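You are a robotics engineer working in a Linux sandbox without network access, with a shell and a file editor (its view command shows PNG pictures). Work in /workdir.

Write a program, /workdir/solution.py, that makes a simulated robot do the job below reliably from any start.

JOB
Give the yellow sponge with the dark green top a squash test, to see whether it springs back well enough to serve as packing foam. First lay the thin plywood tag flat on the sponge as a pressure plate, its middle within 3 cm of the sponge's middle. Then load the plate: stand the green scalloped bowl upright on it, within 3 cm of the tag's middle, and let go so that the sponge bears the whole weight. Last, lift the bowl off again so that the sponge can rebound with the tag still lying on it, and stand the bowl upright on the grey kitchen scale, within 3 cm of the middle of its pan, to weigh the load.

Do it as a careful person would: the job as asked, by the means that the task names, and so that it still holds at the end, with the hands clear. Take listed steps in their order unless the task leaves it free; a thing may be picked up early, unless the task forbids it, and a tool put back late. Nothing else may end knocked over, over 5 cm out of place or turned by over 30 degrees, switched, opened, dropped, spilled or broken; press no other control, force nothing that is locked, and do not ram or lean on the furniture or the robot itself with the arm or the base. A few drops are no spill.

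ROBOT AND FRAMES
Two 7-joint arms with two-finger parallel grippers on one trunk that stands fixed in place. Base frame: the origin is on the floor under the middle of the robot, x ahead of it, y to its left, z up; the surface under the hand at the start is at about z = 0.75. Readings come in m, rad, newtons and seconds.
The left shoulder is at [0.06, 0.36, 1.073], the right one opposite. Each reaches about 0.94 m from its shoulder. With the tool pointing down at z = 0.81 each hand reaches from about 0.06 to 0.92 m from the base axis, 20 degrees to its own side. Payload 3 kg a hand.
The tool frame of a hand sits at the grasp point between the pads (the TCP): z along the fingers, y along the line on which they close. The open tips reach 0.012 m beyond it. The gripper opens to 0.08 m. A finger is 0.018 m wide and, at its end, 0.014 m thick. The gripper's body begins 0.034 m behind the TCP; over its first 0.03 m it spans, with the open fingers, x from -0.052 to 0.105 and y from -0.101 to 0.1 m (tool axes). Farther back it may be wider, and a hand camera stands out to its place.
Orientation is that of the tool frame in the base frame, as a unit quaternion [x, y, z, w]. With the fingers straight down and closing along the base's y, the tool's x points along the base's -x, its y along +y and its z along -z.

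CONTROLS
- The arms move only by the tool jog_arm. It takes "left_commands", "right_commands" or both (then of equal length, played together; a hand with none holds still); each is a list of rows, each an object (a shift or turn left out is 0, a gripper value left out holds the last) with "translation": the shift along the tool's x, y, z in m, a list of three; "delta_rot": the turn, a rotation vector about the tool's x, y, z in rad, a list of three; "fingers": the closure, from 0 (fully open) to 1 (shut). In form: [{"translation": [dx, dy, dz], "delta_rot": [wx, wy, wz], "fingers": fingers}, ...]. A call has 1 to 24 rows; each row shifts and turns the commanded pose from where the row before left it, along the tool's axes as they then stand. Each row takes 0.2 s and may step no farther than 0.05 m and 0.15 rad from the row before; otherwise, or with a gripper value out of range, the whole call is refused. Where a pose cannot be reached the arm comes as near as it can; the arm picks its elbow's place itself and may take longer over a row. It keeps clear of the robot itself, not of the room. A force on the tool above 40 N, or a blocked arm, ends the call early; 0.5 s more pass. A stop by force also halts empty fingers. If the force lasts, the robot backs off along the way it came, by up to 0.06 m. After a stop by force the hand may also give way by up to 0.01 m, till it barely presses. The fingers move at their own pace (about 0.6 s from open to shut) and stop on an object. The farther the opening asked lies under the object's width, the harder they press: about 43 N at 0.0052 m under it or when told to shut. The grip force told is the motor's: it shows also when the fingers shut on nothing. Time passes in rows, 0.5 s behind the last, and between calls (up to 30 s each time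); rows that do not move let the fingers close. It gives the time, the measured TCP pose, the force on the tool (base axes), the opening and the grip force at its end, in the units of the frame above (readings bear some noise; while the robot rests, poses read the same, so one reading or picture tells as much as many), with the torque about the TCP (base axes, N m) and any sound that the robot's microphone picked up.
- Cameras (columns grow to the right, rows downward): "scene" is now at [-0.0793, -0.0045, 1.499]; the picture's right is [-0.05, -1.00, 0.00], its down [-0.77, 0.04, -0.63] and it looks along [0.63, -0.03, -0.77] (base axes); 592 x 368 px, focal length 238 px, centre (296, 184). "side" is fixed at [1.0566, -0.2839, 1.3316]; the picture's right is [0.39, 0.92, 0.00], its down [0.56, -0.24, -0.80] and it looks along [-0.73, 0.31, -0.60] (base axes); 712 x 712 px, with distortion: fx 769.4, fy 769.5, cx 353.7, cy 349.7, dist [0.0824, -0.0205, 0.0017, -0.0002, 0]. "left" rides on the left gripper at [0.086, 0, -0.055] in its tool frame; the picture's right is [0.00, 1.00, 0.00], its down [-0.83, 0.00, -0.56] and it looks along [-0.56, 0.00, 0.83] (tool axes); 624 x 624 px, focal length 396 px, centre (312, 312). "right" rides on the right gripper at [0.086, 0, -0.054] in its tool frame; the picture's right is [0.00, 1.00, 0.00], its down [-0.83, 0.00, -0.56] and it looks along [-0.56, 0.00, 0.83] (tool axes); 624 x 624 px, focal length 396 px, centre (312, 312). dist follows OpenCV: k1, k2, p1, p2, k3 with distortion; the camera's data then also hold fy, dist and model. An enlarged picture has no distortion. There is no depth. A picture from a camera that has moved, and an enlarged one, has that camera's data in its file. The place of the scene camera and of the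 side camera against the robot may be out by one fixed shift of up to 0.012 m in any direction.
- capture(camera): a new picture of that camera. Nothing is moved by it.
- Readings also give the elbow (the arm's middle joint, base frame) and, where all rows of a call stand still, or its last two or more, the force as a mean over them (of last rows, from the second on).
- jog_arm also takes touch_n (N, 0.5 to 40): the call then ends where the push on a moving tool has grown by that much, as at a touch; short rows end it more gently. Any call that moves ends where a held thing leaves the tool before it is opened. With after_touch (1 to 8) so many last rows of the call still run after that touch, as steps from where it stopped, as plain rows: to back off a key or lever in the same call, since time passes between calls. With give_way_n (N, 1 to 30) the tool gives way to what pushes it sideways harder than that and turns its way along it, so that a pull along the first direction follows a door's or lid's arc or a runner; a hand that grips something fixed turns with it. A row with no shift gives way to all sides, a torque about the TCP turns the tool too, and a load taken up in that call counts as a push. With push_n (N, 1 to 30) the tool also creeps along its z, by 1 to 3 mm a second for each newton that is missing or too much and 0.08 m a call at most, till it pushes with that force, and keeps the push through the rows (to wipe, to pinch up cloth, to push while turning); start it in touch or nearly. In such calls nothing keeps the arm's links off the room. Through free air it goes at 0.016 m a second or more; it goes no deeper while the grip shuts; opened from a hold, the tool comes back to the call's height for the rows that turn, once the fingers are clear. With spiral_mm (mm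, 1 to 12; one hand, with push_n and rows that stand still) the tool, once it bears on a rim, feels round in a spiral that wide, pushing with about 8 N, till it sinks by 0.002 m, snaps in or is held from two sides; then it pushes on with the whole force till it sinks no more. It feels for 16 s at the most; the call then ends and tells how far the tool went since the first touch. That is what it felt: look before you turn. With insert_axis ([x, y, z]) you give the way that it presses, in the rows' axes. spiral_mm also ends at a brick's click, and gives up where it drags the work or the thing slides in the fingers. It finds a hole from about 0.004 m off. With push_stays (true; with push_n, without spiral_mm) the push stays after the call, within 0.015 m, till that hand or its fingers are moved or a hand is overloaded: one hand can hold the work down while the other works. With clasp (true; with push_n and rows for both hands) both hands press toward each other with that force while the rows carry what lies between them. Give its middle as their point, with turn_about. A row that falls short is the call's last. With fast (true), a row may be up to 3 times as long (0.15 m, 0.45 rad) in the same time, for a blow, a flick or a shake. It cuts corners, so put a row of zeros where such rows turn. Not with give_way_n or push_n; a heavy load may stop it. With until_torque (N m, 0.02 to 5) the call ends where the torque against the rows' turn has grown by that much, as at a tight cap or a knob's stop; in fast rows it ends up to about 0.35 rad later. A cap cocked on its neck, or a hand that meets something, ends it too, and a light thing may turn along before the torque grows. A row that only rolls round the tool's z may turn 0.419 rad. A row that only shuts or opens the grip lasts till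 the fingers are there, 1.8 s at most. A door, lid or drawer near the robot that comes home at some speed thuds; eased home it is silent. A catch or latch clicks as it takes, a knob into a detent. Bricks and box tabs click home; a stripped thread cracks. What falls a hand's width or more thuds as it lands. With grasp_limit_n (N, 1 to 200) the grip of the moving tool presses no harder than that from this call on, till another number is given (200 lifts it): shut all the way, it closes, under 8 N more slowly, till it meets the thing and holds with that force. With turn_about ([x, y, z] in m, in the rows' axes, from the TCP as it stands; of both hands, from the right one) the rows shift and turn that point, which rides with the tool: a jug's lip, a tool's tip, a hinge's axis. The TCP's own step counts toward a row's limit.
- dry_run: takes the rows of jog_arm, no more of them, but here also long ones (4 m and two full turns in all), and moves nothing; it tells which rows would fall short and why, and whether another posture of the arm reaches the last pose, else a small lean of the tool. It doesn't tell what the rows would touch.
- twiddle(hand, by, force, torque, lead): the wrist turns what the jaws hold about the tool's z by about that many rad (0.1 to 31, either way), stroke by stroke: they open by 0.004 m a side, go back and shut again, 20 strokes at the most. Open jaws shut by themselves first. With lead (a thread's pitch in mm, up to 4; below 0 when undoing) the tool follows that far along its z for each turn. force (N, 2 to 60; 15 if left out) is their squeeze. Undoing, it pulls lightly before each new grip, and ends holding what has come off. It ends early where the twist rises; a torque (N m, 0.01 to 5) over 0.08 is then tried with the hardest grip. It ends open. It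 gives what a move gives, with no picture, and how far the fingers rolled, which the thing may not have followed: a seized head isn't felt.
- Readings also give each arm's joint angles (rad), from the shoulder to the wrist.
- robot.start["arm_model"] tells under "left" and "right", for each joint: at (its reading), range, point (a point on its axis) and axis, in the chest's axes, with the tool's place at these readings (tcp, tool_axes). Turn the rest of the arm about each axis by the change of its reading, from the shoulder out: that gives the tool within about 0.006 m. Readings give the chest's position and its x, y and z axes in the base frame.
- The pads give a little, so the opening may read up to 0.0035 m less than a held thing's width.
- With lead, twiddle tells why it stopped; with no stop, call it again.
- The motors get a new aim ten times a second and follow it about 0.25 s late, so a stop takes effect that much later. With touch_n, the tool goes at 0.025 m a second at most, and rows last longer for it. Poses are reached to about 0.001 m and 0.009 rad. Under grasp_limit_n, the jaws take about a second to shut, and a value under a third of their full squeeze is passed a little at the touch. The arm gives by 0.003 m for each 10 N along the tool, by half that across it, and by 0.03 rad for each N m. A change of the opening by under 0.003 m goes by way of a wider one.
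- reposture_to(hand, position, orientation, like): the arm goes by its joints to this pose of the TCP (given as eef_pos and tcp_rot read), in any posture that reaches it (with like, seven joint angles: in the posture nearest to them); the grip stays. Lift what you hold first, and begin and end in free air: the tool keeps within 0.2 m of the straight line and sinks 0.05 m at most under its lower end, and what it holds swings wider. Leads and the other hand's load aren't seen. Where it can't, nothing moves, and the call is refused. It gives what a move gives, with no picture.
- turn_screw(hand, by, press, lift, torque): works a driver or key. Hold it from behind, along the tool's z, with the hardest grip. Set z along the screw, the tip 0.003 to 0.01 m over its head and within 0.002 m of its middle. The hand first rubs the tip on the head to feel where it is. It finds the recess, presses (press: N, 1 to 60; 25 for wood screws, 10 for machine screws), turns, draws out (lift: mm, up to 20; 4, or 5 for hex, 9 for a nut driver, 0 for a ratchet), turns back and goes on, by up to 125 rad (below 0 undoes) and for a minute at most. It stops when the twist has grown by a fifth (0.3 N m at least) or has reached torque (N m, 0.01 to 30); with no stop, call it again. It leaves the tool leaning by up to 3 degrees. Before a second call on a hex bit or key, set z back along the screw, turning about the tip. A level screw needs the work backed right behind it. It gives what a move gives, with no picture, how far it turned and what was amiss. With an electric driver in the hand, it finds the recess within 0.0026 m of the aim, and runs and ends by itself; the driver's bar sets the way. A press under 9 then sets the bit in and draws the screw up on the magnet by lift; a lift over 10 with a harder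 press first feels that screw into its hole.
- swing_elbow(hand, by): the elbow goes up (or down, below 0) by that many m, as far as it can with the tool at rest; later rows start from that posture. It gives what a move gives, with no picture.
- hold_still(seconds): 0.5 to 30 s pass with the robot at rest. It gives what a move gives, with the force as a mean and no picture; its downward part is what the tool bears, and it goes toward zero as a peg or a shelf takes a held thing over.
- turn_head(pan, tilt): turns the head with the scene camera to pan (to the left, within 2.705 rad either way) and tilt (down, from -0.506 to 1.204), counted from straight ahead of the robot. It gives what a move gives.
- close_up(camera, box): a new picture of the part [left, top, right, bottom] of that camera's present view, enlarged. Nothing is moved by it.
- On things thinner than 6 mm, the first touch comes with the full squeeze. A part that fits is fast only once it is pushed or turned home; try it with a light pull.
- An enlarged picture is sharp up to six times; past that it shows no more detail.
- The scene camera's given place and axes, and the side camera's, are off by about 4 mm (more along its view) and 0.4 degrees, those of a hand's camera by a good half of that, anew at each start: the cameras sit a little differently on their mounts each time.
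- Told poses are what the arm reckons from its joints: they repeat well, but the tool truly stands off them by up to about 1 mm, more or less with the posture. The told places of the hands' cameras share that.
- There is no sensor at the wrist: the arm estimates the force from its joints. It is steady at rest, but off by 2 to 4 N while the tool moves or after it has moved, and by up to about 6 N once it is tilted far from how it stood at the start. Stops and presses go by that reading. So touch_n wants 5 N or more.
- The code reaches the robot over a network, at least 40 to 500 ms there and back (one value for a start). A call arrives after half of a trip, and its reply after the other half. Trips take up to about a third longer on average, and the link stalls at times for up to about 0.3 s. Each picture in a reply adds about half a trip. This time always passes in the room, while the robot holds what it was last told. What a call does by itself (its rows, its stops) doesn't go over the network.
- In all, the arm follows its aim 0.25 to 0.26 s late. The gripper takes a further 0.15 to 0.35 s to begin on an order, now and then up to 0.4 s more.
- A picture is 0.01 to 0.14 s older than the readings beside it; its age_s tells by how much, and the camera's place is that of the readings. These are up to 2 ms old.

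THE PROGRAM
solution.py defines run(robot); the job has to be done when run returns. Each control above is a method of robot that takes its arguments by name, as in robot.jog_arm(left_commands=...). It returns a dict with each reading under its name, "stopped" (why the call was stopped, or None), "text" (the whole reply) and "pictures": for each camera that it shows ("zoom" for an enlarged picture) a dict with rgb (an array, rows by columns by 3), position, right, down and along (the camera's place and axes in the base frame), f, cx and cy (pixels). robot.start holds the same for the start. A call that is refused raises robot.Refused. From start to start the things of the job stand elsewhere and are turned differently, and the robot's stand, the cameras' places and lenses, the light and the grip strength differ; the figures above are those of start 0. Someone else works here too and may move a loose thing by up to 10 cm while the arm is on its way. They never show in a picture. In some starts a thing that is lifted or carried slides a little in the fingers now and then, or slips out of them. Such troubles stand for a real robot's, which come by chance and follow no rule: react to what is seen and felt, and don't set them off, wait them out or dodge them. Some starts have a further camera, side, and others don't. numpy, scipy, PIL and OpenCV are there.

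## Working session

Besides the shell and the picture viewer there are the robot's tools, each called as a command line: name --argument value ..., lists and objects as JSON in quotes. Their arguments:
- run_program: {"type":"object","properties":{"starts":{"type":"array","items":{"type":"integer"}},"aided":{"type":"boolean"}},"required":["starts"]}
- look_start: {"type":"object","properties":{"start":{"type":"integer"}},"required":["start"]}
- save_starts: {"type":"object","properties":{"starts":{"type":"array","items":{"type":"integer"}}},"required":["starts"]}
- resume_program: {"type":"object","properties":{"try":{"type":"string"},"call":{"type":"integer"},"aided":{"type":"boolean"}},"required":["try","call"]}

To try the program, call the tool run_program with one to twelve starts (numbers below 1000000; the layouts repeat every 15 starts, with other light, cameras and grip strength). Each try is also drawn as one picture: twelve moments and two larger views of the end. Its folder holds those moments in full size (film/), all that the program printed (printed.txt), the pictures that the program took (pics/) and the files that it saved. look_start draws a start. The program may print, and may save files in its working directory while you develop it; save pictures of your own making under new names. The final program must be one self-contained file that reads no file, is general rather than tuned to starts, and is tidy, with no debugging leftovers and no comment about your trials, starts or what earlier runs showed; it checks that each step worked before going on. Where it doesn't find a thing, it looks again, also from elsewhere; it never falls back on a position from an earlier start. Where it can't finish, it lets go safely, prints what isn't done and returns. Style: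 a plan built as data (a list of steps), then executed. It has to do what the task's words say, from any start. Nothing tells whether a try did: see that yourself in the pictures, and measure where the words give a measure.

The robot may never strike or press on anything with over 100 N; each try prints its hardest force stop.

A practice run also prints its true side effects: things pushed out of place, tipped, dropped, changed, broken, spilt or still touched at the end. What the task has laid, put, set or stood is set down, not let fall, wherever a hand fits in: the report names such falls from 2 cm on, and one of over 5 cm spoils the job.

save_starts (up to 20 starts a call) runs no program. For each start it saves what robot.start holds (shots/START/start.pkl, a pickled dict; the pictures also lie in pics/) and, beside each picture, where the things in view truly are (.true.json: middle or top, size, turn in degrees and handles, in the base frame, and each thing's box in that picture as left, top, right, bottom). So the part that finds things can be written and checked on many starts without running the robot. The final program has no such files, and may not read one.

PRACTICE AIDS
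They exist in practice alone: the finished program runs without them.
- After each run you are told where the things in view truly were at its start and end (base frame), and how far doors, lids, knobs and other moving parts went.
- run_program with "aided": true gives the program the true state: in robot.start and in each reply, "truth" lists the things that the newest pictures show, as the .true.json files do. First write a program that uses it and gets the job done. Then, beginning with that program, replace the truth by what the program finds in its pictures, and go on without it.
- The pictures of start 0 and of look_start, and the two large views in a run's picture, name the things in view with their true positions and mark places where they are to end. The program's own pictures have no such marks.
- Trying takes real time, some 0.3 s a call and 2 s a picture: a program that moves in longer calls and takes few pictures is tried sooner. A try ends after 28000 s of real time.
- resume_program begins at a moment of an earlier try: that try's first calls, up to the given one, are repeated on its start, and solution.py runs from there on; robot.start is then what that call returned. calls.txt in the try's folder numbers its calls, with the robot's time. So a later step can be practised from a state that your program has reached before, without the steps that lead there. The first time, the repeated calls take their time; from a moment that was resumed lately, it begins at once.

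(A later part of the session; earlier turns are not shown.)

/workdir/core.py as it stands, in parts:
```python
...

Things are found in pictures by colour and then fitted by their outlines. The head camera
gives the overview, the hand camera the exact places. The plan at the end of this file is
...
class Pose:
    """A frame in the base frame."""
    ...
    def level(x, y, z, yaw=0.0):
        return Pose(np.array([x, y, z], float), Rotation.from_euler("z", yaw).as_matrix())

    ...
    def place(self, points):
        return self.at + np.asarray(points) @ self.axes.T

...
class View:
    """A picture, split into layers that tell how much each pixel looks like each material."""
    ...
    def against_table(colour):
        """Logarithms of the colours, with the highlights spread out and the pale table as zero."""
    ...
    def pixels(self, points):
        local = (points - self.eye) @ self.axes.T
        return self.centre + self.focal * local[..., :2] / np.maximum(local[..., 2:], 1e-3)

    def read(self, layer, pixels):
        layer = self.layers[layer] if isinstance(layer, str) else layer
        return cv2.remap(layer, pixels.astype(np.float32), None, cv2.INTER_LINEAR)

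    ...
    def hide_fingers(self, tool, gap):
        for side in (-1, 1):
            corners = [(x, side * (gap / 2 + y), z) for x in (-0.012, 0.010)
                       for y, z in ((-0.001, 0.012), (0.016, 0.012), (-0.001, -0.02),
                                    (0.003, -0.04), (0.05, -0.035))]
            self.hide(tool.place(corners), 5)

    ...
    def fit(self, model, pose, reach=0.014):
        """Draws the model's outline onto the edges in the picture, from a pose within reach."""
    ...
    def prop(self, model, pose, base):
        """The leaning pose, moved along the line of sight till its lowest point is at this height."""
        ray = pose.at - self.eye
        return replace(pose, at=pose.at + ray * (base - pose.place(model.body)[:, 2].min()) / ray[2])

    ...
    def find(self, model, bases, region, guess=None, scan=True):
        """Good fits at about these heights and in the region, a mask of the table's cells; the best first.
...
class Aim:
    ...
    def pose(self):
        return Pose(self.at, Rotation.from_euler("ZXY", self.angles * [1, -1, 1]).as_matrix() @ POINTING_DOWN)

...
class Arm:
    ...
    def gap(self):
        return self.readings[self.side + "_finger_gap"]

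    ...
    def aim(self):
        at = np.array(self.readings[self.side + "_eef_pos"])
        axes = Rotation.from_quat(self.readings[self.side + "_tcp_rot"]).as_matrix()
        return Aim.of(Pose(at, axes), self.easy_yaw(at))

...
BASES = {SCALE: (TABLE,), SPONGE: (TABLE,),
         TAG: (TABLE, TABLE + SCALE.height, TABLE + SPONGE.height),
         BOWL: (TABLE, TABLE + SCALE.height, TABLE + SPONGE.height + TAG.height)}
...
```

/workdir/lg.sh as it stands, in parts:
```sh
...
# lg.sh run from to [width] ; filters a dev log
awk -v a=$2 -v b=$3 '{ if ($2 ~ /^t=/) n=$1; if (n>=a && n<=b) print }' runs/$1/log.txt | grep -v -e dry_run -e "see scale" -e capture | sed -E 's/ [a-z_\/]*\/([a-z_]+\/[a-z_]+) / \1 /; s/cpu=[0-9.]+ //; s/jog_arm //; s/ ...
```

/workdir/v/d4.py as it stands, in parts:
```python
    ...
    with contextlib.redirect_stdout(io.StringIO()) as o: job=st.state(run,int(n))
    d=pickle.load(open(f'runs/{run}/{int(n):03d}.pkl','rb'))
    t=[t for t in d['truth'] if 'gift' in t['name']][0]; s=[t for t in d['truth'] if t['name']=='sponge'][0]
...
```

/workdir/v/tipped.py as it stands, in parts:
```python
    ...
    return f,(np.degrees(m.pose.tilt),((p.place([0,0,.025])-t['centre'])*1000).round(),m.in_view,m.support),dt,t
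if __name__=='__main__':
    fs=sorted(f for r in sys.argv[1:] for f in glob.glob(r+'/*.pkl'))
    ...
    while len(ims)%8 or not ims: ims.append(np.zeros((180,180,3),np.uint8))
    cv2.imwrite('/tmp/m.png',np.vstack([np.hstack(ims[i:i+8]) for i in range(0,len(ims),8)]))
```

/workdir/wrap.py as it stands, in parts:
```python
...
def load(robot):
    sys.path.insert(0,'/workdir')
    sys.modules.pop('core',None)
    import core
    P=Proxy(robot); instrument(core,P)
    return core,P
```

run_program --starts '[3,4,11,6]' --aided true

```text
start 3: the program ran to its end; ended at 207 s after 134 calls; force stops 0; side effects: none; picture: runs/025_start3/film.png
truly, at the start (base frame, m): plywood gift tag middle [0.406, 0.053, 0.751], turned 90.0 degrees; sponge middle [0.345, -0.185, 0.766]; green scalloped bowl middle [0.584, 0.102, 0.775], turned -45.0 degrees; kitchen scale pan top [0.618, -0.15, 0.768], turned -90.0 degrees; glue remover spray trigger middle [0.344, -0.33, 0.93], turned to -0.0 degrees (shut 0.0, open 20.0); toggles drawer middle [0.389, -0.449, 0.884], slid to 0.0 (shut 0.0, open 0.11); measuring jug middle [0.65, -0.39, 0.822], turned -70.0 degrees; gold heart bead middle [0.755, 0.012, 0.756], turned -100.0 degrees; glue remover spray middle [0.37, -0.315, 0.862], turned 30.0 degrees; pink bead strand middle [0.573, 0.332, 0.759]; heart print bead middle [0.812, 0.074, 0.756], turned 60.0 degrees; heart print bead middle [0.807, 0.064, 0.756], turned 120.0 degrees; heart print bead middle [0.806, 0.058, 0.756], turned 170.0 degrees; gold heart bead middle [0.756, 0.0, 0.756], turned -70.0 degrees; gold heart bead middle [0.77, 0.011, 0.756], turned -110.0 degrees; rose pearl strand middle [0.814, 0.247, 0.759]
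truly, at the end (base frame, m): plywood gift tag middle [0.343, -0.186, 0.784], turned 76.0 degrees; sponge middle [0.345, -0.185, 0.766]; green scalloped bowl middle [0.617, -0.151, 0.793], turned -60.0 degrees; kitchen scale pan top [0.618, -0.15, 0.768], turned -90.0 degrees; toggles drawer middle [0.389, -0.449, 0.884], slid to 0.0 (shut 0.0, open 0.11); glue remover spray trigger middle [0.344, -0.33, 0.93], turned to -0.0 degrees (shut 0.0, open 20.0); steel hoops drawer middle [0.389, -0.556, 0.884], slid to 0.0 (shut 0.0, open 0.11); wood beads drawer middle [0.389, -0.449, 0.828], slid to 0.0 (shut 0.0, open 0.11); brass wire drawer middle [0.389, -0.556, 0.828], slid to 0.0 (shut 0.0, open 0.11); glue remover spray middle [0.37, -0.315, 0.862], turned 30.0 degrees; jewellery box lid middle [0.405, 0.41, 0.806], turned to -0.0 degrees (shut 0.0, open 100.0); star charms drawer middle [0.389, -0.664, 0.884], slid to 0.0 (shut 0.0, open 0.11); findings chest middle [0.385, -0.61, 0.837], turned 90.0 degrees; repairs drawer middle [0.389, -0.449, 0.772], slid to 0.0 (shut 0.0, open 0.11); measuring jug middle [0.65, -0.39, 0.822], turned -70.0 degrees; walnut jewellery box middle [0.405, 0.41, 0.775], turned 90.0 degrees
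truly, parts that move: glue remover spray trigger turns from 0 (shut) to 20 (open) degrees: -0 at the start, -0 to -0 on the way, -0 at the end; toggles drawer slides from 0 (shut) to 110 (open) mm: 0 at the start, 0 to 0 on the way, 0 at the end; wood beads drawer slides from 0 (shut) to 110 (open) mm: 0 at the start, 0 to 0 on the way, 0 at the end; steel hoops drawer slides from 0 (shut) to 110 (open) mm: 0 at the start, 0 to 0 on the way, 0 at the end; jewellery box lid turns from 0 (shut) to 100 (open) degrees: -0 at the start, -0 to -0 on the way, -0 at the end; kitchen scale tare button slides from 0 (shut) to 2 (open) mm: -0 at the start, -0 to -0 on the way, -0 at the end; repairs drawer slides from 0 (shut) to 110 (open) mm: 0 at the start, 0 to 0 on the way, 0 at the end; brass wire drawer slides from 0 (shut) to 110 (open) mm: 0 at the start, 0 to 0 on the way, 0 at the end
DROP -> [0.502, -0.035, 0.777] 9
t=65 bowl slipped out of the fingers
DROP -> [0.505, -0.142, 0.793] 0
t=126 bowl slipped out of the fingers
DROP -> [0.602, -0.155, 0.799] 42
t=156 bowl slipped out of the fingers
t=166 bowl has moved

start 4: the program ran to its end; ended at 316 s after 257 calls; force stops 0; side effects: none; picture: runs/025_start4/film.png
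truly, at the start (base frame, m): plywood gift tag middle [0.468, -0.002, 0.751], turned 90.0 degrees; sponge middle [0.333, -0.056, 0.766]; green scalloped bowl middle [0.601, 0.213, 0.775], turned 102.0 degrees; kitchen scale pan top [0.568, -0.15, 0.768], turned -90.0 degrees; green bead strand middle [0.696, -0.182, 0.758]; green bead strand middle [0.707, -0.199, 0.756]; kitchen scale middle [0.55, -0.15, 0.759], turned -90.0 degrees; measuring jug middle [0.6, -0.39, 0.822], turned -70.0 degrees; peach bead strand middle [0.706, -0.102, 0.759]; peach bead strand middle [0.708, -0.091, 0.757]; peach bead strand middle [0.713, -0.085, 0.757]; peach bead strand middle [0.722, -0.08, 0.757]; kitchen scale tare button middle [0.464, -0.205, 0.769], slid to -0.0 (shut 0.0, open 0.002); tweezer arm middle [0.793, -0.091, 0.78], turned to -0.0 degrees (shut 0.0, open 8.0); jelly heart bead middle [0.761, -0.1, 0.756], turned 132.0 degrees; jelly heart bead middle [0.761, -0.093, 0.756], turned -161.0 degrees
truly, at the end (base frame, m): plywood gift tag middle [0.335, -0.056, 0.784], turned 114.0 degrees; sponge middle [0.333, -0.056, 0.766]; green scalloped bowl middle [0.576, -0.145, 0.793], turned -47.0 degrees; kitchen scale pan top [0.568, -0.15, 0.768], turned -90.0 degrees; toggles drawer middle [0.339, -0.449, 0.884], slid to 0.0 (shut 0.0, open 0.11); glue remover spray trigger middle [0.293, -0.328, 0.93], turned to -0.0 degrees (shut 0.0, open 20.0); steel hoops drawer middle [0.339, -0.556, 0.884], slid to 0.0 (shut 0.0, open 0.11); wood beads drawer middle [0.339, -0.449, 0.828], slid to 0.0 (shut 0.0, open 0.11); jewellery box lid middle [0.355, 0.41, 0.806], turned to -0.0 degrees (shut 0.0, open 100.0); measuring jug middle [0.6, -0.39, 0.822], turned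 -70.0 degrees; brass wire drawer middle [0.339, -0.556, 0.828], slid to 0.0 (shut 0.0, open 0.11); glue remover spray middle [0.32, -0.314, 0.862], turned 28.0 degrees; findings chest middle [0.335, -0.61, 0.837], turned 90.0 degrees; repairs drawer middle [0.339, -0.449, 0.772], slid to 0.0 (shut 0.0, open 0.11); blue bead strand middle [0.531, 0.477, 0.76]; walnut jewellery box middle [0.355, 0.41, 0.775], turned 90.0 degrees
truly, parts that move: kitchen scale tare button slides from 0 (shut) to 2 (open) mm: -0 at the start, -0 to -0 on the way, -0 at the end; tweezer arm turns from 0 (shut) to 8 (open) degrees: -0 at the start, -0 to -0 on the way, -0 at the end; toggles drawer slides from 0 (shut) to 110 (open) mm: 0 at the start, 0 to 0 on the way, 0 at the end; glue remover spray trigger turns from 0 (shut) to 20 (open) degrees: -0 at the start, -0 to -0 on the way, -0 at the end; wood beads drawer slides from 0 (shut) to 110 (open) mm: 0 at the start, 0 to 0 on the way, 0 at the end; jewellery box lid turns from 0 (shut) to 100 (open) degrees: -0 at the start, -0 to -0 on the way, -0 at the end; repairs drawer slides from 0 (shut) to 110 (open) mm: 0 at the start, 0 to 0 on the way, 0 at the end; brass wire drawer slides from 0 (shut) to 110 (open) mm: 0 at the start, 0 to 0 on the way, 0 at the end
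t=37 bowl has moved
DROP -> [0.362, 0.078, 0.775] 0
t=59 bowl slipped out of the fingers
DROP -> [0.413, -0.166, 0.781] 42
t=105 bowl slipped out of the fingers
t=136 bowl wasn't where it had been
t=168 bowl offers no grip
t=230 bowl wasn't where it had been
DROP -> [0.478, -0.167, 0.793] 0
t=285 bowl slipped out of the fingers

start 11: the program ran to its end; ended at 229 s after 195 calls; force stops 0; side effects: none; picture: runs/025_start11/film.png
truly, at the start (base frame, m): plywood gift tag middle [0.336, 0.13, 0.751], turned 90.0 degrees; sponge middle [0.381, -0.14, 0.766]; green scalloped bowl middle [0.573, 0.135, 0.775], turned -78.0 degrees; kitchen scale pan top [0.618, -0.15, 0.768], turned -90.0 degrees; measuring jug middle [0.65, -0.39, 0.822], turned -70.0 degrees; glue remover spray trigger middle [0.343, -0.33, 0.93], turned to -0.0 degrees (shut 0.0, open 20.0); glue remover spray middle [0.37, -0.315, 0.862], turned 30.0 degrees; kitchen scale tare button middle [0.514, -0.205, 0.769], slid to -0.0 (shut 0.0, open 0.002); toggles drawer middle [0.389, -0.449, 0.884], slid to 0.0 (shut 0.0, open 0.11); kitchen scale middle [0.6, -0.15, 0.759], turned -90.0 degrees; wood beads drawer middle [0.389, -0.449, 0.828], slid to 0.0 (shut 0.0, open 0.11); beaded wire bangle middle [0.43, 0.24, 0.753], turned 90.0 degrees; green bead strand middle [0.746, -0.183, 0.758]; green bead strand middle [0.757, -0.199, 0.756]; pink bead strand middle [0.573, 0.332, 0.759]; repairs drawer middle [0.389, -0.449, 0.772], slid to 0.0 (shut 0.0, open 0.11)
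truly, at the end (base frame, m): plywood gift tag middle [0.385, -0.142, 0.784], turned 12.0 degrees; sponge middle [0.381, -0.14, 0.766]; green scalloped bowl middle [0.62, -0.15, 0.793], turned 90.0 degrees; kitchen scale pan top [0.618, -0.15, 0.768], turned -90.0 degrees; glue remover spray trigger middle [0.343, -0.33, 0.93], turned to -0.0 degrees (shut 0.0, open 20.0); toggles drawer middle [0.389, -0.449, 0.884], slid to 0.0 (shut 0.0, open 0.11); steel hoops drawer middle [0.389, -0.556, 0.884], slid to 0.0 (shut 0.0, open 0.11); wood beads drawer middle [0.389, -0.449, 0.828], slid to 0.0 (shut 0.0, open 0.11); glue remover spray middle [0.37, -0.315, 0.862], turned 30.0 degrees; jewellery box lid middle [0.405, 0.41, 0.806], turned to -0.0 degrees (shut 0.0, open 100.0); star charms drawer middle [0.389, -0.664, 0.884], slid to 0.0 (shut 0.0, open 0.11); findings chest middle [0.385, -0.61, 0.837], turned 90.0 degrees; repairs drawer middle [0.389, -0.449, 0.772], slid to 0.0 (shut 0.0, open 0.11); measuring jug middle [0.65, -0.39, 0.822], turned -70.0 degrees; walnut jewellery box middle [0.405, 0.41, 0.775], turned 90.0 degrees; blue bead strand middle [0.581, 0.477, 0.76]
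truly, parts that move: glue remover spray trigger turns from 0 (shut) to 20 (open) degrees: -0 at the start, -0 to -0 on the way, -0 at the end; kitchen scale tare button slides from 0 (shut) to 2 (open) mm: -0 at the start, -0 to -0 on the way, -0 at the end; toggles drawer slides from 0 (shut) to 110 (open) mm: 0 at the start, 0 to 0 on the way, 0 at the end; wood beads drawer slides from 0 (shut) to 110 (open) mm: 0 at the start, 0 to 0 on the way, 0 at the end; repairs drawer slides from 0 (shut) to 110 (open) mm: 0 at the start, 0 to 0 on the way, 0 at the end; jewellery box lid turns from 0 (shut) to 100 (open) degrees: -0 at the start, -0 to -0 on the way, -0 at the end; brass wire drawer slides from 0 (shut) to 110 (open) mm: 0 at the start, 0 to 0 on the way, 0 at the end; tags drawer slides from 0 (shut) to 110 (open) mm: 0 at the start, 0 to 0 on the way, 0 at the end
DROP -> [0.449, 0.062, 0.781] 42
t=54 bowl slipped out of the fingers
DROP -> [0.529, -0.103, 0.793] 0
t=115 bowl slipped out of the fingers
DROP -> [0.534, -0.038, 0.781] 42
t=140 bowl slipped out of the fingers
t=151 bowl has moved
t=165 bowl offers no grip
t=177 bowl offers no grip
t=192 bowl slipped out of the fingers
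t=193 setback: stopped in row 3 (left hand): the held thing left t

start 6: the program ran to its end; ended at 277 s after 167 calls; force stops 0; side effects: none; picture: runs/025_start6/film.png
truly, at the start (base frame, m): plywood gift tag middle [0.495, -0.009, 0.751], turned 90.0 degrees; sponge middle [0.359, -0.106, 0.766]; green scalloped bowl middle [0.606, 0.15, 0.775], turned -117.0 degrees; kitchen scale pan top [0.568, -0.2, 0.768], turned -90.0 degrees; measuring jug middle [0.6, -0.44, 0.822], turned -70.0 degrees; kitchen scale middle [0.55, -0.2, 0.759], turned -90.0 degrees; green bead strand middle [0.696, -0.232, 0.758]; kitchen scale tare button middle [0.464, -0.255, 0.769], slid to -0.0 (shut 0.0, open 0.002); green bead strand middle [0.707, -0.249, 0.756]; pink bead strand middle [0.523, 0.282, 0.759]; rose pearl strand middle [0.764, 0.197, 0.759]; peach bead strand middle [0.706, -0.152, 0.759]; ash gem box middle [0.611, 0.36, 0.769], turned 91.0 degrees; glue remover spray trigger middle [0.294, -0.38, 0.93], turned to -0.0 degrees (shut 0.0, open 20.0); peach bead strand middle [0.708, -0.141, 0.757]; amber bead strand middle [0.784, 0.262, 0.76]
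truly, at the end (base frame, m): plywood gift tag middle [0.358, -0.104, 0.784], turned 137.0 degrees; sponge middle [0.359, -0.106, 0.766]; green scalloped bowl middle [0.568, -0.202, 0.793], turned 65.0 degrees; kitchen scale pan top [0.568, -0.2, 0.768], turned -90.0 degrees; glue remover spray trigger middle [0.294, -0.38, 0.93], turned to -0.0 degrees (shut 0.0, open 20.0); toggles drawer middle [0.339, -0.499, 0.884], slid to 0.0 (shut 0.0, open 0.11); steel hoops drawer middle [0.339, -0.606, 0.884], slid to 0.0 (shut 0.0, open 0.11); glue remover spray middle [0.32, -0.365, 0.862], turned 30.0 degrees; measuring jug middle [0.6, -0.44, 0.822], turned -70.0 degrees; jewellery box lid middle [0.355, 0.36, 0.806], turned to -0.0 degrees (shut 0.0, open 100.0); blue bead strand middle [0.531, 0.427, 0.76]; walnut jewellery box middle [0.355, 0.36, 0.775], turned 90.0 degrees; ink pad middle [0.475, 0.545, 0.758], turned 90.0 degrees; findings chest middle [0.335, -0.66, 0.837], turned 90.0 degrees; rubber stamp middle [0.59, 0.545, 0.784], turned 95.0 degrees; shallow gift box lid middle [0.33, 0.58, 0.782], turned 96.0 degrees
truly, parts that move: kitchen scale tare button slides from 0 (shut) to 2 (open) mm: -0 at the start, -0 to -0 on the way, -0 at the end; glue remover spray trigger turns from 0 (shut) to 20 (open) degrees: -0 at the start, -0 to -0 on the way, -0 at the end; jewellery box lid turns from 0 (shut) to 100 (open) degrees: -0 at the start, -0 to -0 on the way, -0 at the end; repairs drawer slides from 0 (shut) to 110 (open) mm: 0 at the start, 0 to 0 on the way, 0 at the end; toggles drawer slides from 0 (shut) to 110 (open) mm: 0 at the start, 0 to 0 on the way, 0 at the end; steel hoops drawer slides from 0 (shut) to 110 (open) mm: 0 at the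 start, 0 to 0 on the way, 0 at the end; wood beads drawer slides from 0 (shut) to 110 (open) mm: 0 at the start, 0 to 0 on the way, 0 at the end; brass wire drawer slides from 0 (shut) to 110 (open) mm: 0 at the start, 0 to 0 on the way, 0 at the end
t=33 tag slipped out of the fingers
t=37 slide
t=74 tag slipped out of the fingers
DROP -> [0.476, -0.032, 0.775] 0
t=132 bowl slipped out of the fingers
DROP -> [0.509, -0.158, 0.793] 0
t=202 bowl slipped out of the fingers
DROP -> [0.549, -0.137, 0.793] 0
t=233 bowl slipped out of the fingers
```

```bash
cd /workdir && cp core.py solution.py; awk '/DROP|slipped/{c++} c>=2' runs/025_start4/log.txt | grep -v -e "see scale" -e capture -e "see sponge" -e "see tag" | grep -v "dry_run.*Fz=[-0-9.]*$" | sed -E 's/ [a-z_\/]*\/([a-z_]+\/[a-z_]+) / \1 /; s/cpu=[0-9.]+ //; s/jog_arm //; s/ +/ /g; s/([^0-9])0\.([0-9])/\1.\2/g; s/gap=[.0-9]*//; s/t= ?[0-9.]+ //; s/\|.*//' | cut -c1-150 | head -130
```

```text
## setback: the bowl slipped out of the fingers
 89 draw_back/move l[.4401, -.1618, .9499] yaw=12  Fz=-1.1 
 choose (0, -.043, .043) .036 take -60 put -60 room .035 putroom .063
 91 travel/move l[.3694, -.1453, .9201] yaw=-61  Fz=-1.5 
 see bowl True [.4222, -.1518, .7649] yaw -18 tilt 44 err 16.9 BIG
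 choose (0, .043, .043) .036 take -30 put 15 room .024 putroom .053
 94 travel/move l[.4029, -.1677, .9498] yaw=-30  Fz=-.8 
 see bowl False
 96 travel/move l[.411, -.1598, .8913] yaw=-30  Fz=-.2 
 see bowl False
 99 travel/move l[.4918, -.1519, .9358] yaw=-91  Fz=.6 
 see bowl False
102 travel/move l[.3872, -.0914, .9356] yaw=31  Fz=-.7 
 see bowl False
104 park/move l[.4606, .4401, 1.1282] yaw=-0  Fz=-.8 
105 turn_he search/overview l[.4605, .4397, 1.1283] yaw=-0  Fz=-.2 
107 close_u search/overview l[.4605, .4397, 1.1283] yaw=-0  Fz=-.2 
 see bowl False
108 travel/move l[.5005, .1507, 1.0412] yaw=0  Fz=.4 
 see bowl False
110 travel/move l[.4992, -.1208, 1.0386] yaw=-34  Fz=-.3 
 see bowl True [.4051, -.1783, .75] yaw -21 tilt 0 err 14.6 BIG
## setback: the bowl wasn't where it had been
 choose (0, -.043, .043) .036 take -90 put -90 room .040 putroom .074
113 travel/move l[.3348, -.178, .9207] yaw=-90  Fz=-.5 
 see bowl False
115 travel/move l[.3475, -.1793, .8612] yaw=-90  Fz=-.2 
 see bowl True [.4218, -.1534, .7644] yaw -6 tilt 43 err 15.4 BIG
 choose (0, .043, .043) .036 take -30 put 15 room .021 putroom .057
118 travel/move l[.4022, -.1691, .9498] yaw=-30  Fz=-.3 
 see bowl False
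120 travel/move l[.4108, -.16, .8906] yaw=-30  Fz=-.6 
 see bowl False
123 travel/move l[.4925, -.1529, .9337] yaw=-90  Fz=.8 
 see bowl True [.4279, -.146, .7756] yaw -13 tilt 62 err 25.0 BIG
 choose (0, .043, .043) .036 take -30 put 15 room -.019 putroom .057
126 travel/move l[.3753, -.1994, .9472] yaw=-30  Fz=-1.7 
 see bowl True [.4235, -.1521, .7646] yaw 1 tilt 44 err 17.4 BIG
 choose (0, .043, .043) .036 take -30 put 15 room .024 putroom .057
129 travel/move l[.3979, -.1674, .9493] yaw=-30  Fz=-1.0 
 see bowl False
131 travel/move l[.4114, -.1571, .8905] yaw=-30  Fz=-.4 
 see bowl False
134 travel/move l[.4931, -.1525, .9359] yaw=-90  Fz=.9 
 see bowl True [.4311, -.1463, .7752] yaw -12 tilt 62 err 26.7 BIG
 choose (0, .043, .043) .036 take -30 put 15 room -.019 putroom .057
137 travel/move l[.3772, -.1985, .9463] yaw=-30  Fz=-2.0 
 see bowl True [.424, -.1527, .7649] yaw 1 tilt 44 err 17.2 BIG
 choose (0, .043, .043) .036 take -30 put 15 room .023 putroom .057
## setback: the bowl offers no grip
 choose (0, -.043, .043) .036 take -75 put -75 room .036 putroom .067
141 travel/move l[.3567, -.1705, .9345] yaw=-75  Fz=-.1 
 see bowl True [.4237, -.1549, .764] yaw -3 tilt 43 err 15.4 BIG
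 choose (0, .043, .043) .036 take -30 put 15 room .024 putroom .053
144 travel/move l[.4003, -.1675, .9485] yaw=-30  Fz=-1.7 
 see bowl False
146 travel/move l[.4099, -.1595, .8907] yaw=-30  Fz=-.4 
 see bowl False
149 travel/move l[.494, -.1549, .934] yaw=-90  Fz=1.2 
 see bowl True [.4311, -.1476, .7752] yaw -11 tilt 62 err 25.8 BIG
 choose (0, .043, .043) .036 take -30 put 15 room -.019 putroom .053
152 travel/move l[.3752, -.1985, .9466] yaw=-30  Fz=-2.3 
 see bowl True [.4234, -.1526, .7644] yaw -0 tilt 43 err 16.9 BIG
 choose (0, .043, .043) .036 take -30 put 15 room .024 putroom .053
155 travel/move l[.4005, -.1676, .948] yaw=-30  Fz=-1.2 
 see bowl False
157 travel/move l[.4099, -.1566, .8919] yaw=-30  Fz=-2.7 
 see bowl False
160 travel/move l[.4938, -.1532, .9342] yaw=-90  Fz=1.0 
 see bowl True [.3697, -.0484, .75] yaw -4 tilt 0 err 125.4 BIG
 choose (0, .043, .043) .036 take -60 put 15 room .013 putroom .053
163 travel/move l[.4311, -.0135, .9205] yaw=-60  Fz=-.4 
 see bowl False
165 travel/move l[.4184, -.0199, .8623] yaw=-60  Fz=1.4 
 see bowl False
168 travel/move l[.3139, -.0802, .9206] yaw=128  Fz=-1.1 
169 travel/move l[.3097, -.0825, .9207] yaw=120  Fz=-.6 
 see bowl False
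172 travel/move l[.4306, -.0834, .9201] yaw=-120  Fz=.6 
 see bowl False
175 travel/move l[.3702, .0225, .9192] yaw=-0  Fz=.8 
 see bowl False
177 park/move l[.4606, .4391, 1.1319] yaw=-0  Fz=-.4 
178 turn_he search/overview l[.4607, .4389, 1.1319] yaw=-0  Fz=-.2 
180 close_u search/overview l[.4607, .4389, 1.1319] yaw=-0  Fz=-.2 
 see bowl False
181 travel/move l[.5009, .1501, 1.0395] yaw=0  Fz=.9 
 see bowl False
183 travel/move l[.5001, -.1199, 1.0393] yaw=-34  Fz=.6 
 see bowl False
185 travel/move l[.3799, -.0002, 1.0404] yaw=-92  Fz=-.4 
 see bowl True [.4042, -.1782, .75] yaw -15 tilt 0 err 15.0 BIG
## setback: the bowl wasn't where it had been
 choose (0, -.043, .043) .036 take -90 put -90 room .040 putroom .074
188 travel/move l[.3346, -.1781, .9202] yaw=-90  Fz=-.6 
 see bowl False
190 travel/move l[.3464, -.1782, .8609] yaw=-90  Fz=.0 
 see bowl True [.4221, -.1544, .7642] yaw -23 tilt 43 err 14.7 BIG
 choose (0, .043, .043) .036 take -30 put 15 room .023 putroom .055
193 travel/move l[.402, -.1696, .9488] yaw=-30  Fz=-.9 
 see bowl False
195 travel/move l[.4106, -.1598, .8911] yaw=-30  Fz=.3 
 see bowl False
198 travel/move l[.4927, -.1542, .9339] yaw=-90  Fz=.0 
 see bowl True [.4311, -.1469, .7755] yaw -30 tilt 62 err 26.3 BIG
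 choose (0, .043, .043) .036 take -30 put 15 room -.018 putroom .055
201 travel/move l[.3747, -.1992, .9465] yaw=-31  Fz=-.4 
 see bowl True [.4237, -.1521, .7646] yaw -25 tilt 44 err 17.5 BIG
 choose (0, .043, .043) .036 take -30 put 15 room .024 putroom .055
204 travel/move l[.4, -.1662, .9492] yaw=-30  Fz=-1.2 
 see bowl False
206 travel/move l[.4109, -.1575, .8915] yaw=-30  Fz=-1.1 
 see bowl False
209 travel/move l[.4927, -.1518, .9348] yaw=-90  Fz=.7 
 see bowl False
212 travel/move l[.3888, -.0925, .9341] yaw=30  Fz=-.1 
 see bowl True [.4218, -.1511, .7643] yaw -26 tilt 43 err 17.3 BIG
 choose (0, .043, .043) .036 take -30 put 15 room .024 putroom .055
215 travel/move l[.4008, -.1656, .949] yaw=-30  Fz=-1.2 
 see bowl False
217 travel/move l[.4099, -.1579, .8907] yaw=-30  Fz=-.9 
 see bowl True [.4235, -.1531, .7642] yaw -6 tilt 43 err 16.6 BIG
 choose (0, .043, .043) .036 take -30 put 15 room .024 putroom .055
220 take/move l[.4124, -.1543, .8707] yaw=-30  Fz=-.5 
 see bowl True [.422, -.1519, .7636] yaw -5 tilt 42 err 16.7 BIG
222 reach_astride/move l[.4202, -.1517, .8491] yaw=-30  Fz=-.4 
223 reach_astride/feel l[.4231, -.1476, .8219] yaw=-30  Fz=-.5 
224 take/set_gap l[.4232, -.1476, .8214] yaw=-30  Fz=-1.0 
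226 carry/move l[.4235, -.1468, .8527] yaw=-30  Fz=-2.0 
227 carry/move l[.4908, -.1902, .853] yaw=-143  Fz=-1.9 
```

```bash
cd /workdir && cat > v/show.py <<'E'
import sys,pickle; sys.path[:0]=['/workdir']
import core as C, numpy as np, cv2
from scipy.spatial.transform import Rotation as Ro
def view(f):
    d=pickle.load(open(f,'rb')); side=[s for s in('left','right') if s in d['pictures']][0]; l=d['last']
    v=C.View(d['pictures'][side]); v.hide_fingers(C.Pose(np.array(l[side+'_eef_pos']),Ro.from_quat(l[side+'_tcp_rot']).as_matrix()),l[side+'_finger_gap'])
    return v,d
if __name__=='__main__':
    run=sys.argv[1]; layer=sys.argv[2]; top=[];bot=[]
    for n in sys.argv[3:]:
        v,d=view(f'runs/{run}/{int(n):03d}.pkl'); h=v.layers['light'].shape[0]
        cut=lambda im:cv2.resize(im[int(.1*h):int(.8*h),int(.2*h):int(.9*h)],(240,240),interpolation=cv2.INTER_AREA)
        o=cut(v.layers['colour'][...,::-1].astype(np.uint8)); cv2.putText(o,n,(3,15),0,.5,(0,0,255),2); top.append(o)
        bot.append(cut(cv2.cvtColor((v.layers[layer]*255).astype(np.uint8),cv2.COLOR_GRAY2BGR)))
    cv2.imwrite('/tmp/m.png',np.vstack([np.hstack(top),np.hstack(bot)]))
E
python v/show.py 025_start4 hollow 92 95 97 124 161 221; awk '/slipped/{c++} c>=3' runs/025_start11/log.txt | grep -v -e "see scale" -e capture -e "see sponge" -e "see tag" | grep -v "dry_run.*Fz=[-0-9.]*$" | sed -E 's/ [a-z_\/]*\/([a-z_]+\/[a-z_]+) / \1 /; s/cpu=[0-9.]+ //; s/jog_arm //; s/ +/ /g; s/([^0-9])0\.([0-9])/\1.\2/g; s/gap=[.0-9]*//; s/t= ?[0-9.]+ //; s/\|.*//' | cut -c1-150 | head -56
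```

```text
## setback: the bowl slipped out of the fingers
113 draw_back/move l[.5302, -.0452, .9495] yaw=-166  Fz=-.3 
 choose (0, -.043, .043) .036 take -120 put -120 room .116 putroom .045
115 travel/move l[.4838, -.0643, .9379] yaw=-119  Fz=.8 
 see bowl True [.5397, -.0132, .7553] yaw -2 tilt 21 err 25.5 BIG
 choose (0, .043, .043) .036 take -30 put 15 room .067 putroom .047
118 travel/move l[.5504, -.0115, .9355] yaw=-30  Fz=.4 
 see bowl True [.5496, -.0147, .7577] yaw -8 tilt 31 err 28.0 BIG
 choose (0, .043, .043) .036 take -45 put 15 room .057 putroom .047
121 take/move l[.5469, -.0046, .8624] yaw=-46  Fz=2.3 
 see bowl True [.5532, -.0406, .7646] yaw -2 tilt 43 err 19.4 BIG
## setback: the bowl has moved
123 draw_back/move l[.5284, -.0112, .9476] yaw=-46  Fz=.6 
 choose (0, -.043, .043) .036 take -75 put -75 room .080 putroom .071
125 travel/move l[.4861, -.059, .9347] yaw=-75  Fz=1.0 
 see bowl True [.5563, -.0155, .7617] yaw 3 tilt 39 err 31.7 BIG
 choose (0, .043, .043) .036 take -60 put 15 room .044 putroom .051
128 travel/move l[.5322, -.0129, .9468] yaw=-60  Fz=1.1 
 see bowl True [.5498, -.0262, .7562] yaw 2 tilt 24 err 19.7 BIG
 choose (0, -.043, .043) .036 take -105 put -105 room .029 putroom .071
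131 travel/move l[.4637, -.0227, .9007] yaw=-107  Fz=-.1 
 see bowl True [.5556, -.0296, .758] yaw 4 tilt 32 err 23.1 BIG
 choose (0, .043, .043) .036 take -90 put 15 room .036 putroom .051
134 travel/move l[.5433, -.0211, .9422] yaw=-90  Fz=-.2 
 see bowl True [.5337, -.0267, .75] yaw -8 tilt 0 err 11.3 BIG
 choose (0, -.043, .043) .036 take -90 put -90 room .077 putroom .074
137 travel/move l[.464, -.0257, .9191] yaw=-90  Fz=1.3 
 see bowl True [.5572, -.032, .7598] yaw 2 tilt 36 err 24.0 BIG
 choose (0, .043, .043) .036 take -90 put 15 room .036 putroom .051
## setback: the bowl offers no grip
140 draw_back/move l[.455, -.0257, .9584] yaw=-90  Fz=-.1 
 choose (0, -.043, .043) .036 take -90 put -90 room .086 putroom .074
142 travel/move l[.4872, -.0331, .9304] yaw=-90  Fz=2.3 
 see bowl True [.5532, -.0254, .7573] yaw 1 tilt 29 err 22.9 BIG
 choose (0, -.043, .043) .036 take -105 put -105 room .029 putroom .067
145 travel/move l[.4558, -.026, .8955] yaw=-107  Fz=1.0 
 see bowl True [.5592, -.0264, .7614] yaw 5 tilt 38 err 27.8 BIG
 choose (0, .043, .043) .036 take -90 put 15 room .036 putroom .051
148 travel/move l[.5404, -.0311, .9459] yaw=-90  Fz=.1 
 see bowl True [.5332, -.0272, .75] yaw -1 tilt 0 err 10.8 BIG
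 choose (0, -.043, .043) .036 take -90 put -90 room .077 putroom .074
151 travel/move l[.4628, -.0267, .9198] yaw=-90  Fz=.4 
 see bowl True [.5568, -.0328, .7596] yaw 2 tilt 36 err 23.4 BIG
 choose (0, .043, .043) .036 take -90 put 15 room .036 putroom .051
154 travel/move l[.5415, -.0079, .9419] yaw=-91  Fz=.8 
 see bowl True [.5364, -.0419, .7559] yaw -6 tilt 23 err 4.5
 choose (0, -.043, .043) .036 take -150 put -120 room .063 putroom .047
## setback: the bowl offers no grip
 choose (0, -.043, .043) .036 take -90 put -90 room .064 putroom .071
158 travel/move l[.4673, -.0416, .9258] yaw=-90  Fz=.6 
 see bowl True [.5339, -.0537, .7642] yaw -6 tilt 43 err 15.7 BIG
 choose (0, -.043, .043) .036 take 0 put -75 room .105 putroom .063
161 travel/move l[.531, -.0303, .9488] yaw=0  Fz=1.5 
 see bowl True [.5318, -.0553, .765] yaw -0 tilt 44 err 17.4 BIG
 choose (0, -.043, .043) .036 take 0 put -75 room .109 putroom .063
164 take/move l[.53, -.0474, .8729] yaw=-0  Fz=3.5 
```

View /tmp/m.png

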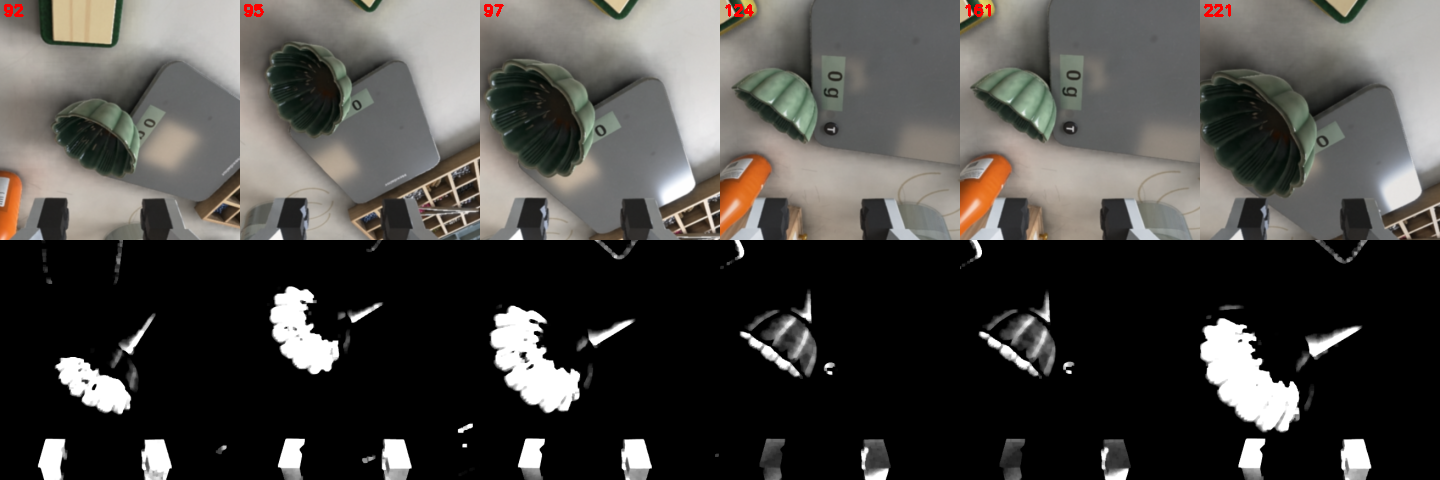

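```bash
cd /workdir && python - <<'E'
import pickle,glob
last=None
for f in sorted(glob.glob('runs/025_start4/*.pkl')):
    d=pickle.load(open(f,'rb'))
    for t in d.get('truth') or []:
        if t['name']=='glue remover spray':
            k=(t['centre'],t.get('yaw'),t.get('tilt'))
            if k!=last: print(f,k,t['size'],d['where'])
            else: lastf=f
            if k!=last and last: print('  before:',lastf)
            last=k
E
grep -E "^ ?(8[0-9]|9[01]) " runs/025_start4/log.txt | cut -c1-130
```

```text
runs/025_start4/004.pkl ([0.32, -0.315, 0.862], 30.0, 0) [0.099, 0.052, 0.225] ['survey', 'search', 'overview']
runs/025_start4/127.pkl ([0.322, -0.319, 0.863], 30.0, 3) [0.099, 0.052, 0.225] ['transfer', 'approach', 'sight', 'look']
  before: runs/025_start4/124.pkl
runs/025_start4/130.pkl ([0.32, -0.315, 0.862], 29.0, 0) [0.099, 0.052, 0.225] ['transfer', 'approach', 'sight', 'look']
  before: runs/025_start4/124.pkl
runs/025_start4/138.pkl ([0.322, -0.319, 0.863], 29.0, 2) [0.099, 0.052, 0.225] ['transfer', 'approach', 'sight', 'look']
  before: runs/025_start4/135.pkl
runs/025_start4/142.pkl ([0.32, -0.315, 0.862], 29.0, 0) [0.099, 0.052, 0.225] ['transfer', 'approach', 'sight', 'look']
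  before: runs/025_start4/135.pkl
runs/025_start4/153.pkl ([0.322, -0.319, 0.863], 29.0, 2) [0.099, 0.052, 0.225] ['transfer', 'approach', 'sight', 'look']
  before: runs/025_start4/150.pkl
runs/025_start4/156.pkl ([0.32, -0.314, 0.862], 28.0, 0) [0.099, 0.052, 0.225] ['transfer', 'approach', 'sight', 'look']
  before: runs/025_start4/150.pkl
runs/025_start4/202.pkl ([0.322, -0.318, 0.863], 28.0, 2) [0.099, 0.052, 0.225] ['transfer', 'approach', 'sight', 'look']
  before: runs/025_start4/199.pkl
runs/025_start4/205.pkl ([0.32, -0.314, 0.862], 28.0, 0) [0.099, 0.052, 0.225] ['transfer', 'approach', 'sight', 'look']
  before: runs/025_start4/199.pkl
 80 t=  93.9 cpu=0.02 dry_run transfer/reaches l[0.2972, -0.0384, 0.8271] yaw=-120 gap=0.0048 Fz=-1.5
 81 t=  95.0 cpu=0.02 jog_arm transfer/carry_to/carry/move l[0.2962, -0.0378, 0.8514] yaw=-120 gap=0.0048 Fz=-1.1 | tag [0.335, -0
 82 t=  99.0 cpu=0.00 jog_arm transfer/carry_to/carry/move l[0.4385, -0.1528, 0.8497] yaw=11 gap=0.0048 Fz=-1.9 | tag [0.335, -0.0
 83 t= 100.3 cpu=0.00 jog_arm transfer/carry/move l[0.4387, -0.1523, 0.8673] yaw=14 gap=0.0048 Fz=-1.1 | tag [0.335, -0.056, 0.784
 84 t= 101.8 cpu=0.00 jog_arm transfer/set_gap l[0.4385, -0.1525, 0.8674] yaw=14 gap=0.0400 Fz=-0.2 | tag [0.335, -0.056, 0.784] 1
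 85 t= 102.5 cpu=0.00 jog_arm transfer/move l[0.4326, -0.1443, 0.8961] yaw=14 gap=0.0400 Fz=0.4 | tag [0.335, -0.056, 0.784] 114.0
 86 t= 103.9 cpu=0.00 jog_arm transfer/move l[0.4387, -0.1524, 0.9062] yaw=12 gap=0.0400 Fz=-0.9 | tag [0.335, -0.056, 0.784] 114.
 87 t= 105.1 cpu=0.00 jog_arm transfer/set_gap l[0.4388, -0.1524, 0.9062] yaw=12 gap=0.0000 Fz=-1.0 | tag [0.335, -0.056, 0.784] 1
 88 t= 105.1 cpu=0.00 capture transfer l[0.4388, -0.1524, 0.9062] yaw=12 gap=0.0000 Fz=-1.0 | tag [0.335, -0.056, 0.784] 114.0 0 |
 89 t= 106.5 cpu=0.00 jog_arm recover/draw_back/move l[0.4401, -0.1618, 0.9499] yaw=12 gap=0.0000 Fz=-1.1 | tag [0.335, -0.056, 0.
 90 t= 106.5 cpu=0.09 dry_run transfer/approach/choose/reaches l[0.4401, -0.1618, 0.9499] yaw=12 gap=0.0000 Fz=-1.1
 91 t= 109.9 cpu=0.02 jog_arm transfer/approach/sight/travel/move l[0.3694, -0.1453, 0.9201] yaw=-61 gap=0.0358 Fz=-1.5 | tag [0.3
```

```bash
cd /workdir && cat reg.py | head -60; cat > /tmp/t.py <<'E'
import sys; sys.path[:0]=['/workdir','/workdir/v']
import core as C, numpy as np
from show import view
from scipy.spatial.transform import Rotation as Ro
v,d=view('runs/025_start4/092.pkl'); reg=np.linalg.norm(C.GRID-[.413,-.166],axis=2)<.135
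m=v.find(C.BOWL,C.BASES[C.BOWL],reg,C.Pose.level(.413,-.166,.75))[0]; g=v.prop(C.BOWL,m.pose,.75)
for n in(95,97,100,103,119,121,124,161,221):
    v,d=view(f'runs/025_start4/{n:03d}.pkl'); m=v.fit(C.BOWL,g)
    px=v.pixels(g.place([[0,0,.004],[0,0,.02]]))[None]
    r,gr,b=v.read(v.against_table(v.layers['colour']),px)[0].T
    print(n,(m.pose.at-g.at).round(3),'%.0f %.2f %.2f'%(np.degrees(m.pose.tilt),m.in_view,m.support),'g',(gr-r).round(2),'y',(gr-b).round(2),'l',((r+gr+b)/3).round(2))
E
python /tmp/t.py
```

```text
import sys; sys.path[:0]=['/workdir','/workdir/v']
import pickle,numpy as np,glob,importlib,time,cv2,os
from multiprocessing import Pool
from scipy.spatial.transform import Rotation as Ro
cv2.setNumThreads(1)
mods=[importlib.import_module(m) for m in sys.argv[2].split(',')]
NM={'TAG':'plywood gift tag','BOWL':'green scalloped bowl','SPONGE':'sponge','SCALE':'kitchen scale'}
name=sys.argv[1]
def one(f):
    d=pickle.load(open(f,'rb'))
    if 'last' not in d or not d.get('truth'): return
    k=list(d['pictures'])[0]; l=d['last']
    t=[t for t in d['truth'] if t['name']==NM[name]]
    if k=='scene' or not t: return
    t=t[0]; c=np.array(t['centre'])
    if c[2]>0.8 and name=='TAG' or 'bring_over' in d['where'] and name=='BOWL': return
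    b=[t for t in d['truth'] if t['name']==NM['BOWL']]
    if name in('TAG','SPONGE') and b and np.hypot(*(c-b[0]['centre'])[:2])<0.04: return
    out=[]
    for core in mods:
        M=getattr(core,name); t0=time.process_time()
        v=core.View(d['pictures'][k])
        if k!='zoom': v.hide_fingers(core.Pose(np.array(l[k+'_eef_pos']),Ro.from_quat(l[k+'_tcp_rot']).as_matrix()),l[k+'_finger_gap'])
        region=np.linalg.norm(core.GRID-c[:2],axis=2)<(2 if k=='zoom' else 0.13)
        ms=v.find(M,core.BASES[M],None,region)
        e=np.hypot(*(v.settle(M,ms[0].pose,c[2]-M.height/2).at-c)[:2])*1000 if ms else np.nan
        out.append((e,time.process_time()-t0,ms[0].support if ms else 0))
    return f,k,t.get('tilt',0) or 0,out
fs=sorted(sum([glob.glob(f'runs/{g}/[0-9][0-9][0-9].pkl') for g in sys.argv[3:]],[]))
fs=[f for f in fs if int(f[-7:-4])<260]
with Pool(os.cpu_count()) as p: R=[r for r in p.map(one,fs,4) if r]
for lab,sel in (('zoom',lambda r:r[1]=='zoom' and r[2]<10),('hand',lambda r:r[1]!='zoom' and r[2]<10),('lean zoom',lambda r:r[1]=='zoom' and r[2]>=10),('lean hand',lambda r:r[1]!='zoom' and r[2]>=10)):
    for i,m in enumerate(mods):
        e=np.array([r[3][i] for r in R if sel(r)])
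        if len(e): print(lab,m.__name__,'n',len(e),'miss',np.isnan(e[:,0]).sum(),'big',(e[:,0]>12).sum(),'bigclear',((e[:,0]>12)&(e[:,2]>.85)).sum(),'med %.1f cpu %.2f'%(np.nanmedian(e[:,0]),e[:,1].mean()))
bad=[r for r in R if not r[3][-1][0]<12 and r[2]<10]
print(' '.join('%s:%.0f/%.2f'%(r[0][5:-4],r[3][-1][0],r[3][-1][2]) for r in bad[:40]))
95 [ 0.003 -0.001 -0.005] 44 1.00 0.79 g [-0.09 -0.16] y [0.23 0.3 ] l [-1.92 -2.02]
97 [ 0.003 -0.    -0.005] 44 1.00 0.84 g [-0.05 -0.12] y [0.2  0.19] l [-2.04 -1.99]
100 [ 0.002 -0.005 -0.009] 44 1.00 0.81 g [0.23 0.19] y [0.15 0.13] l [-0.5  -0.31]
103 [ 0.003 -0.001 -0.006] 44 1.00 0.80 g [-0.1  -0.14] y [0.27 0.27] l [-2.15 -2.09]
119 [ 0.004 -0.001 -0.005] 44 1.00 0.79 g [-0.07 -0.18] y [0.26 0.3 ] l [-2.07 -2.05]
121 [ 0.004 -0.001 -0.006] 43 1.00 0.81 g [-0.05 -0.11] y [0.22 0.22] l [-1.99 -2.03]
124 [-0.001 -0.006 -0.012] 44 1.00 0.81 g [0.23 0.19] y [0.15 0.13] l [-0.49 -0.33]
161 [-0.    -0.006 -0.012] 44 1.00 0.79 g [0.23 0.18] y [0.15 0.12] l [-0.48 -0.31]
221 [ 0.003 -0.    -0.006] 43 0.96 0.82 g [-0.01 -0.09] y [0.12 0.22] l [-0.85 -2.06]
```

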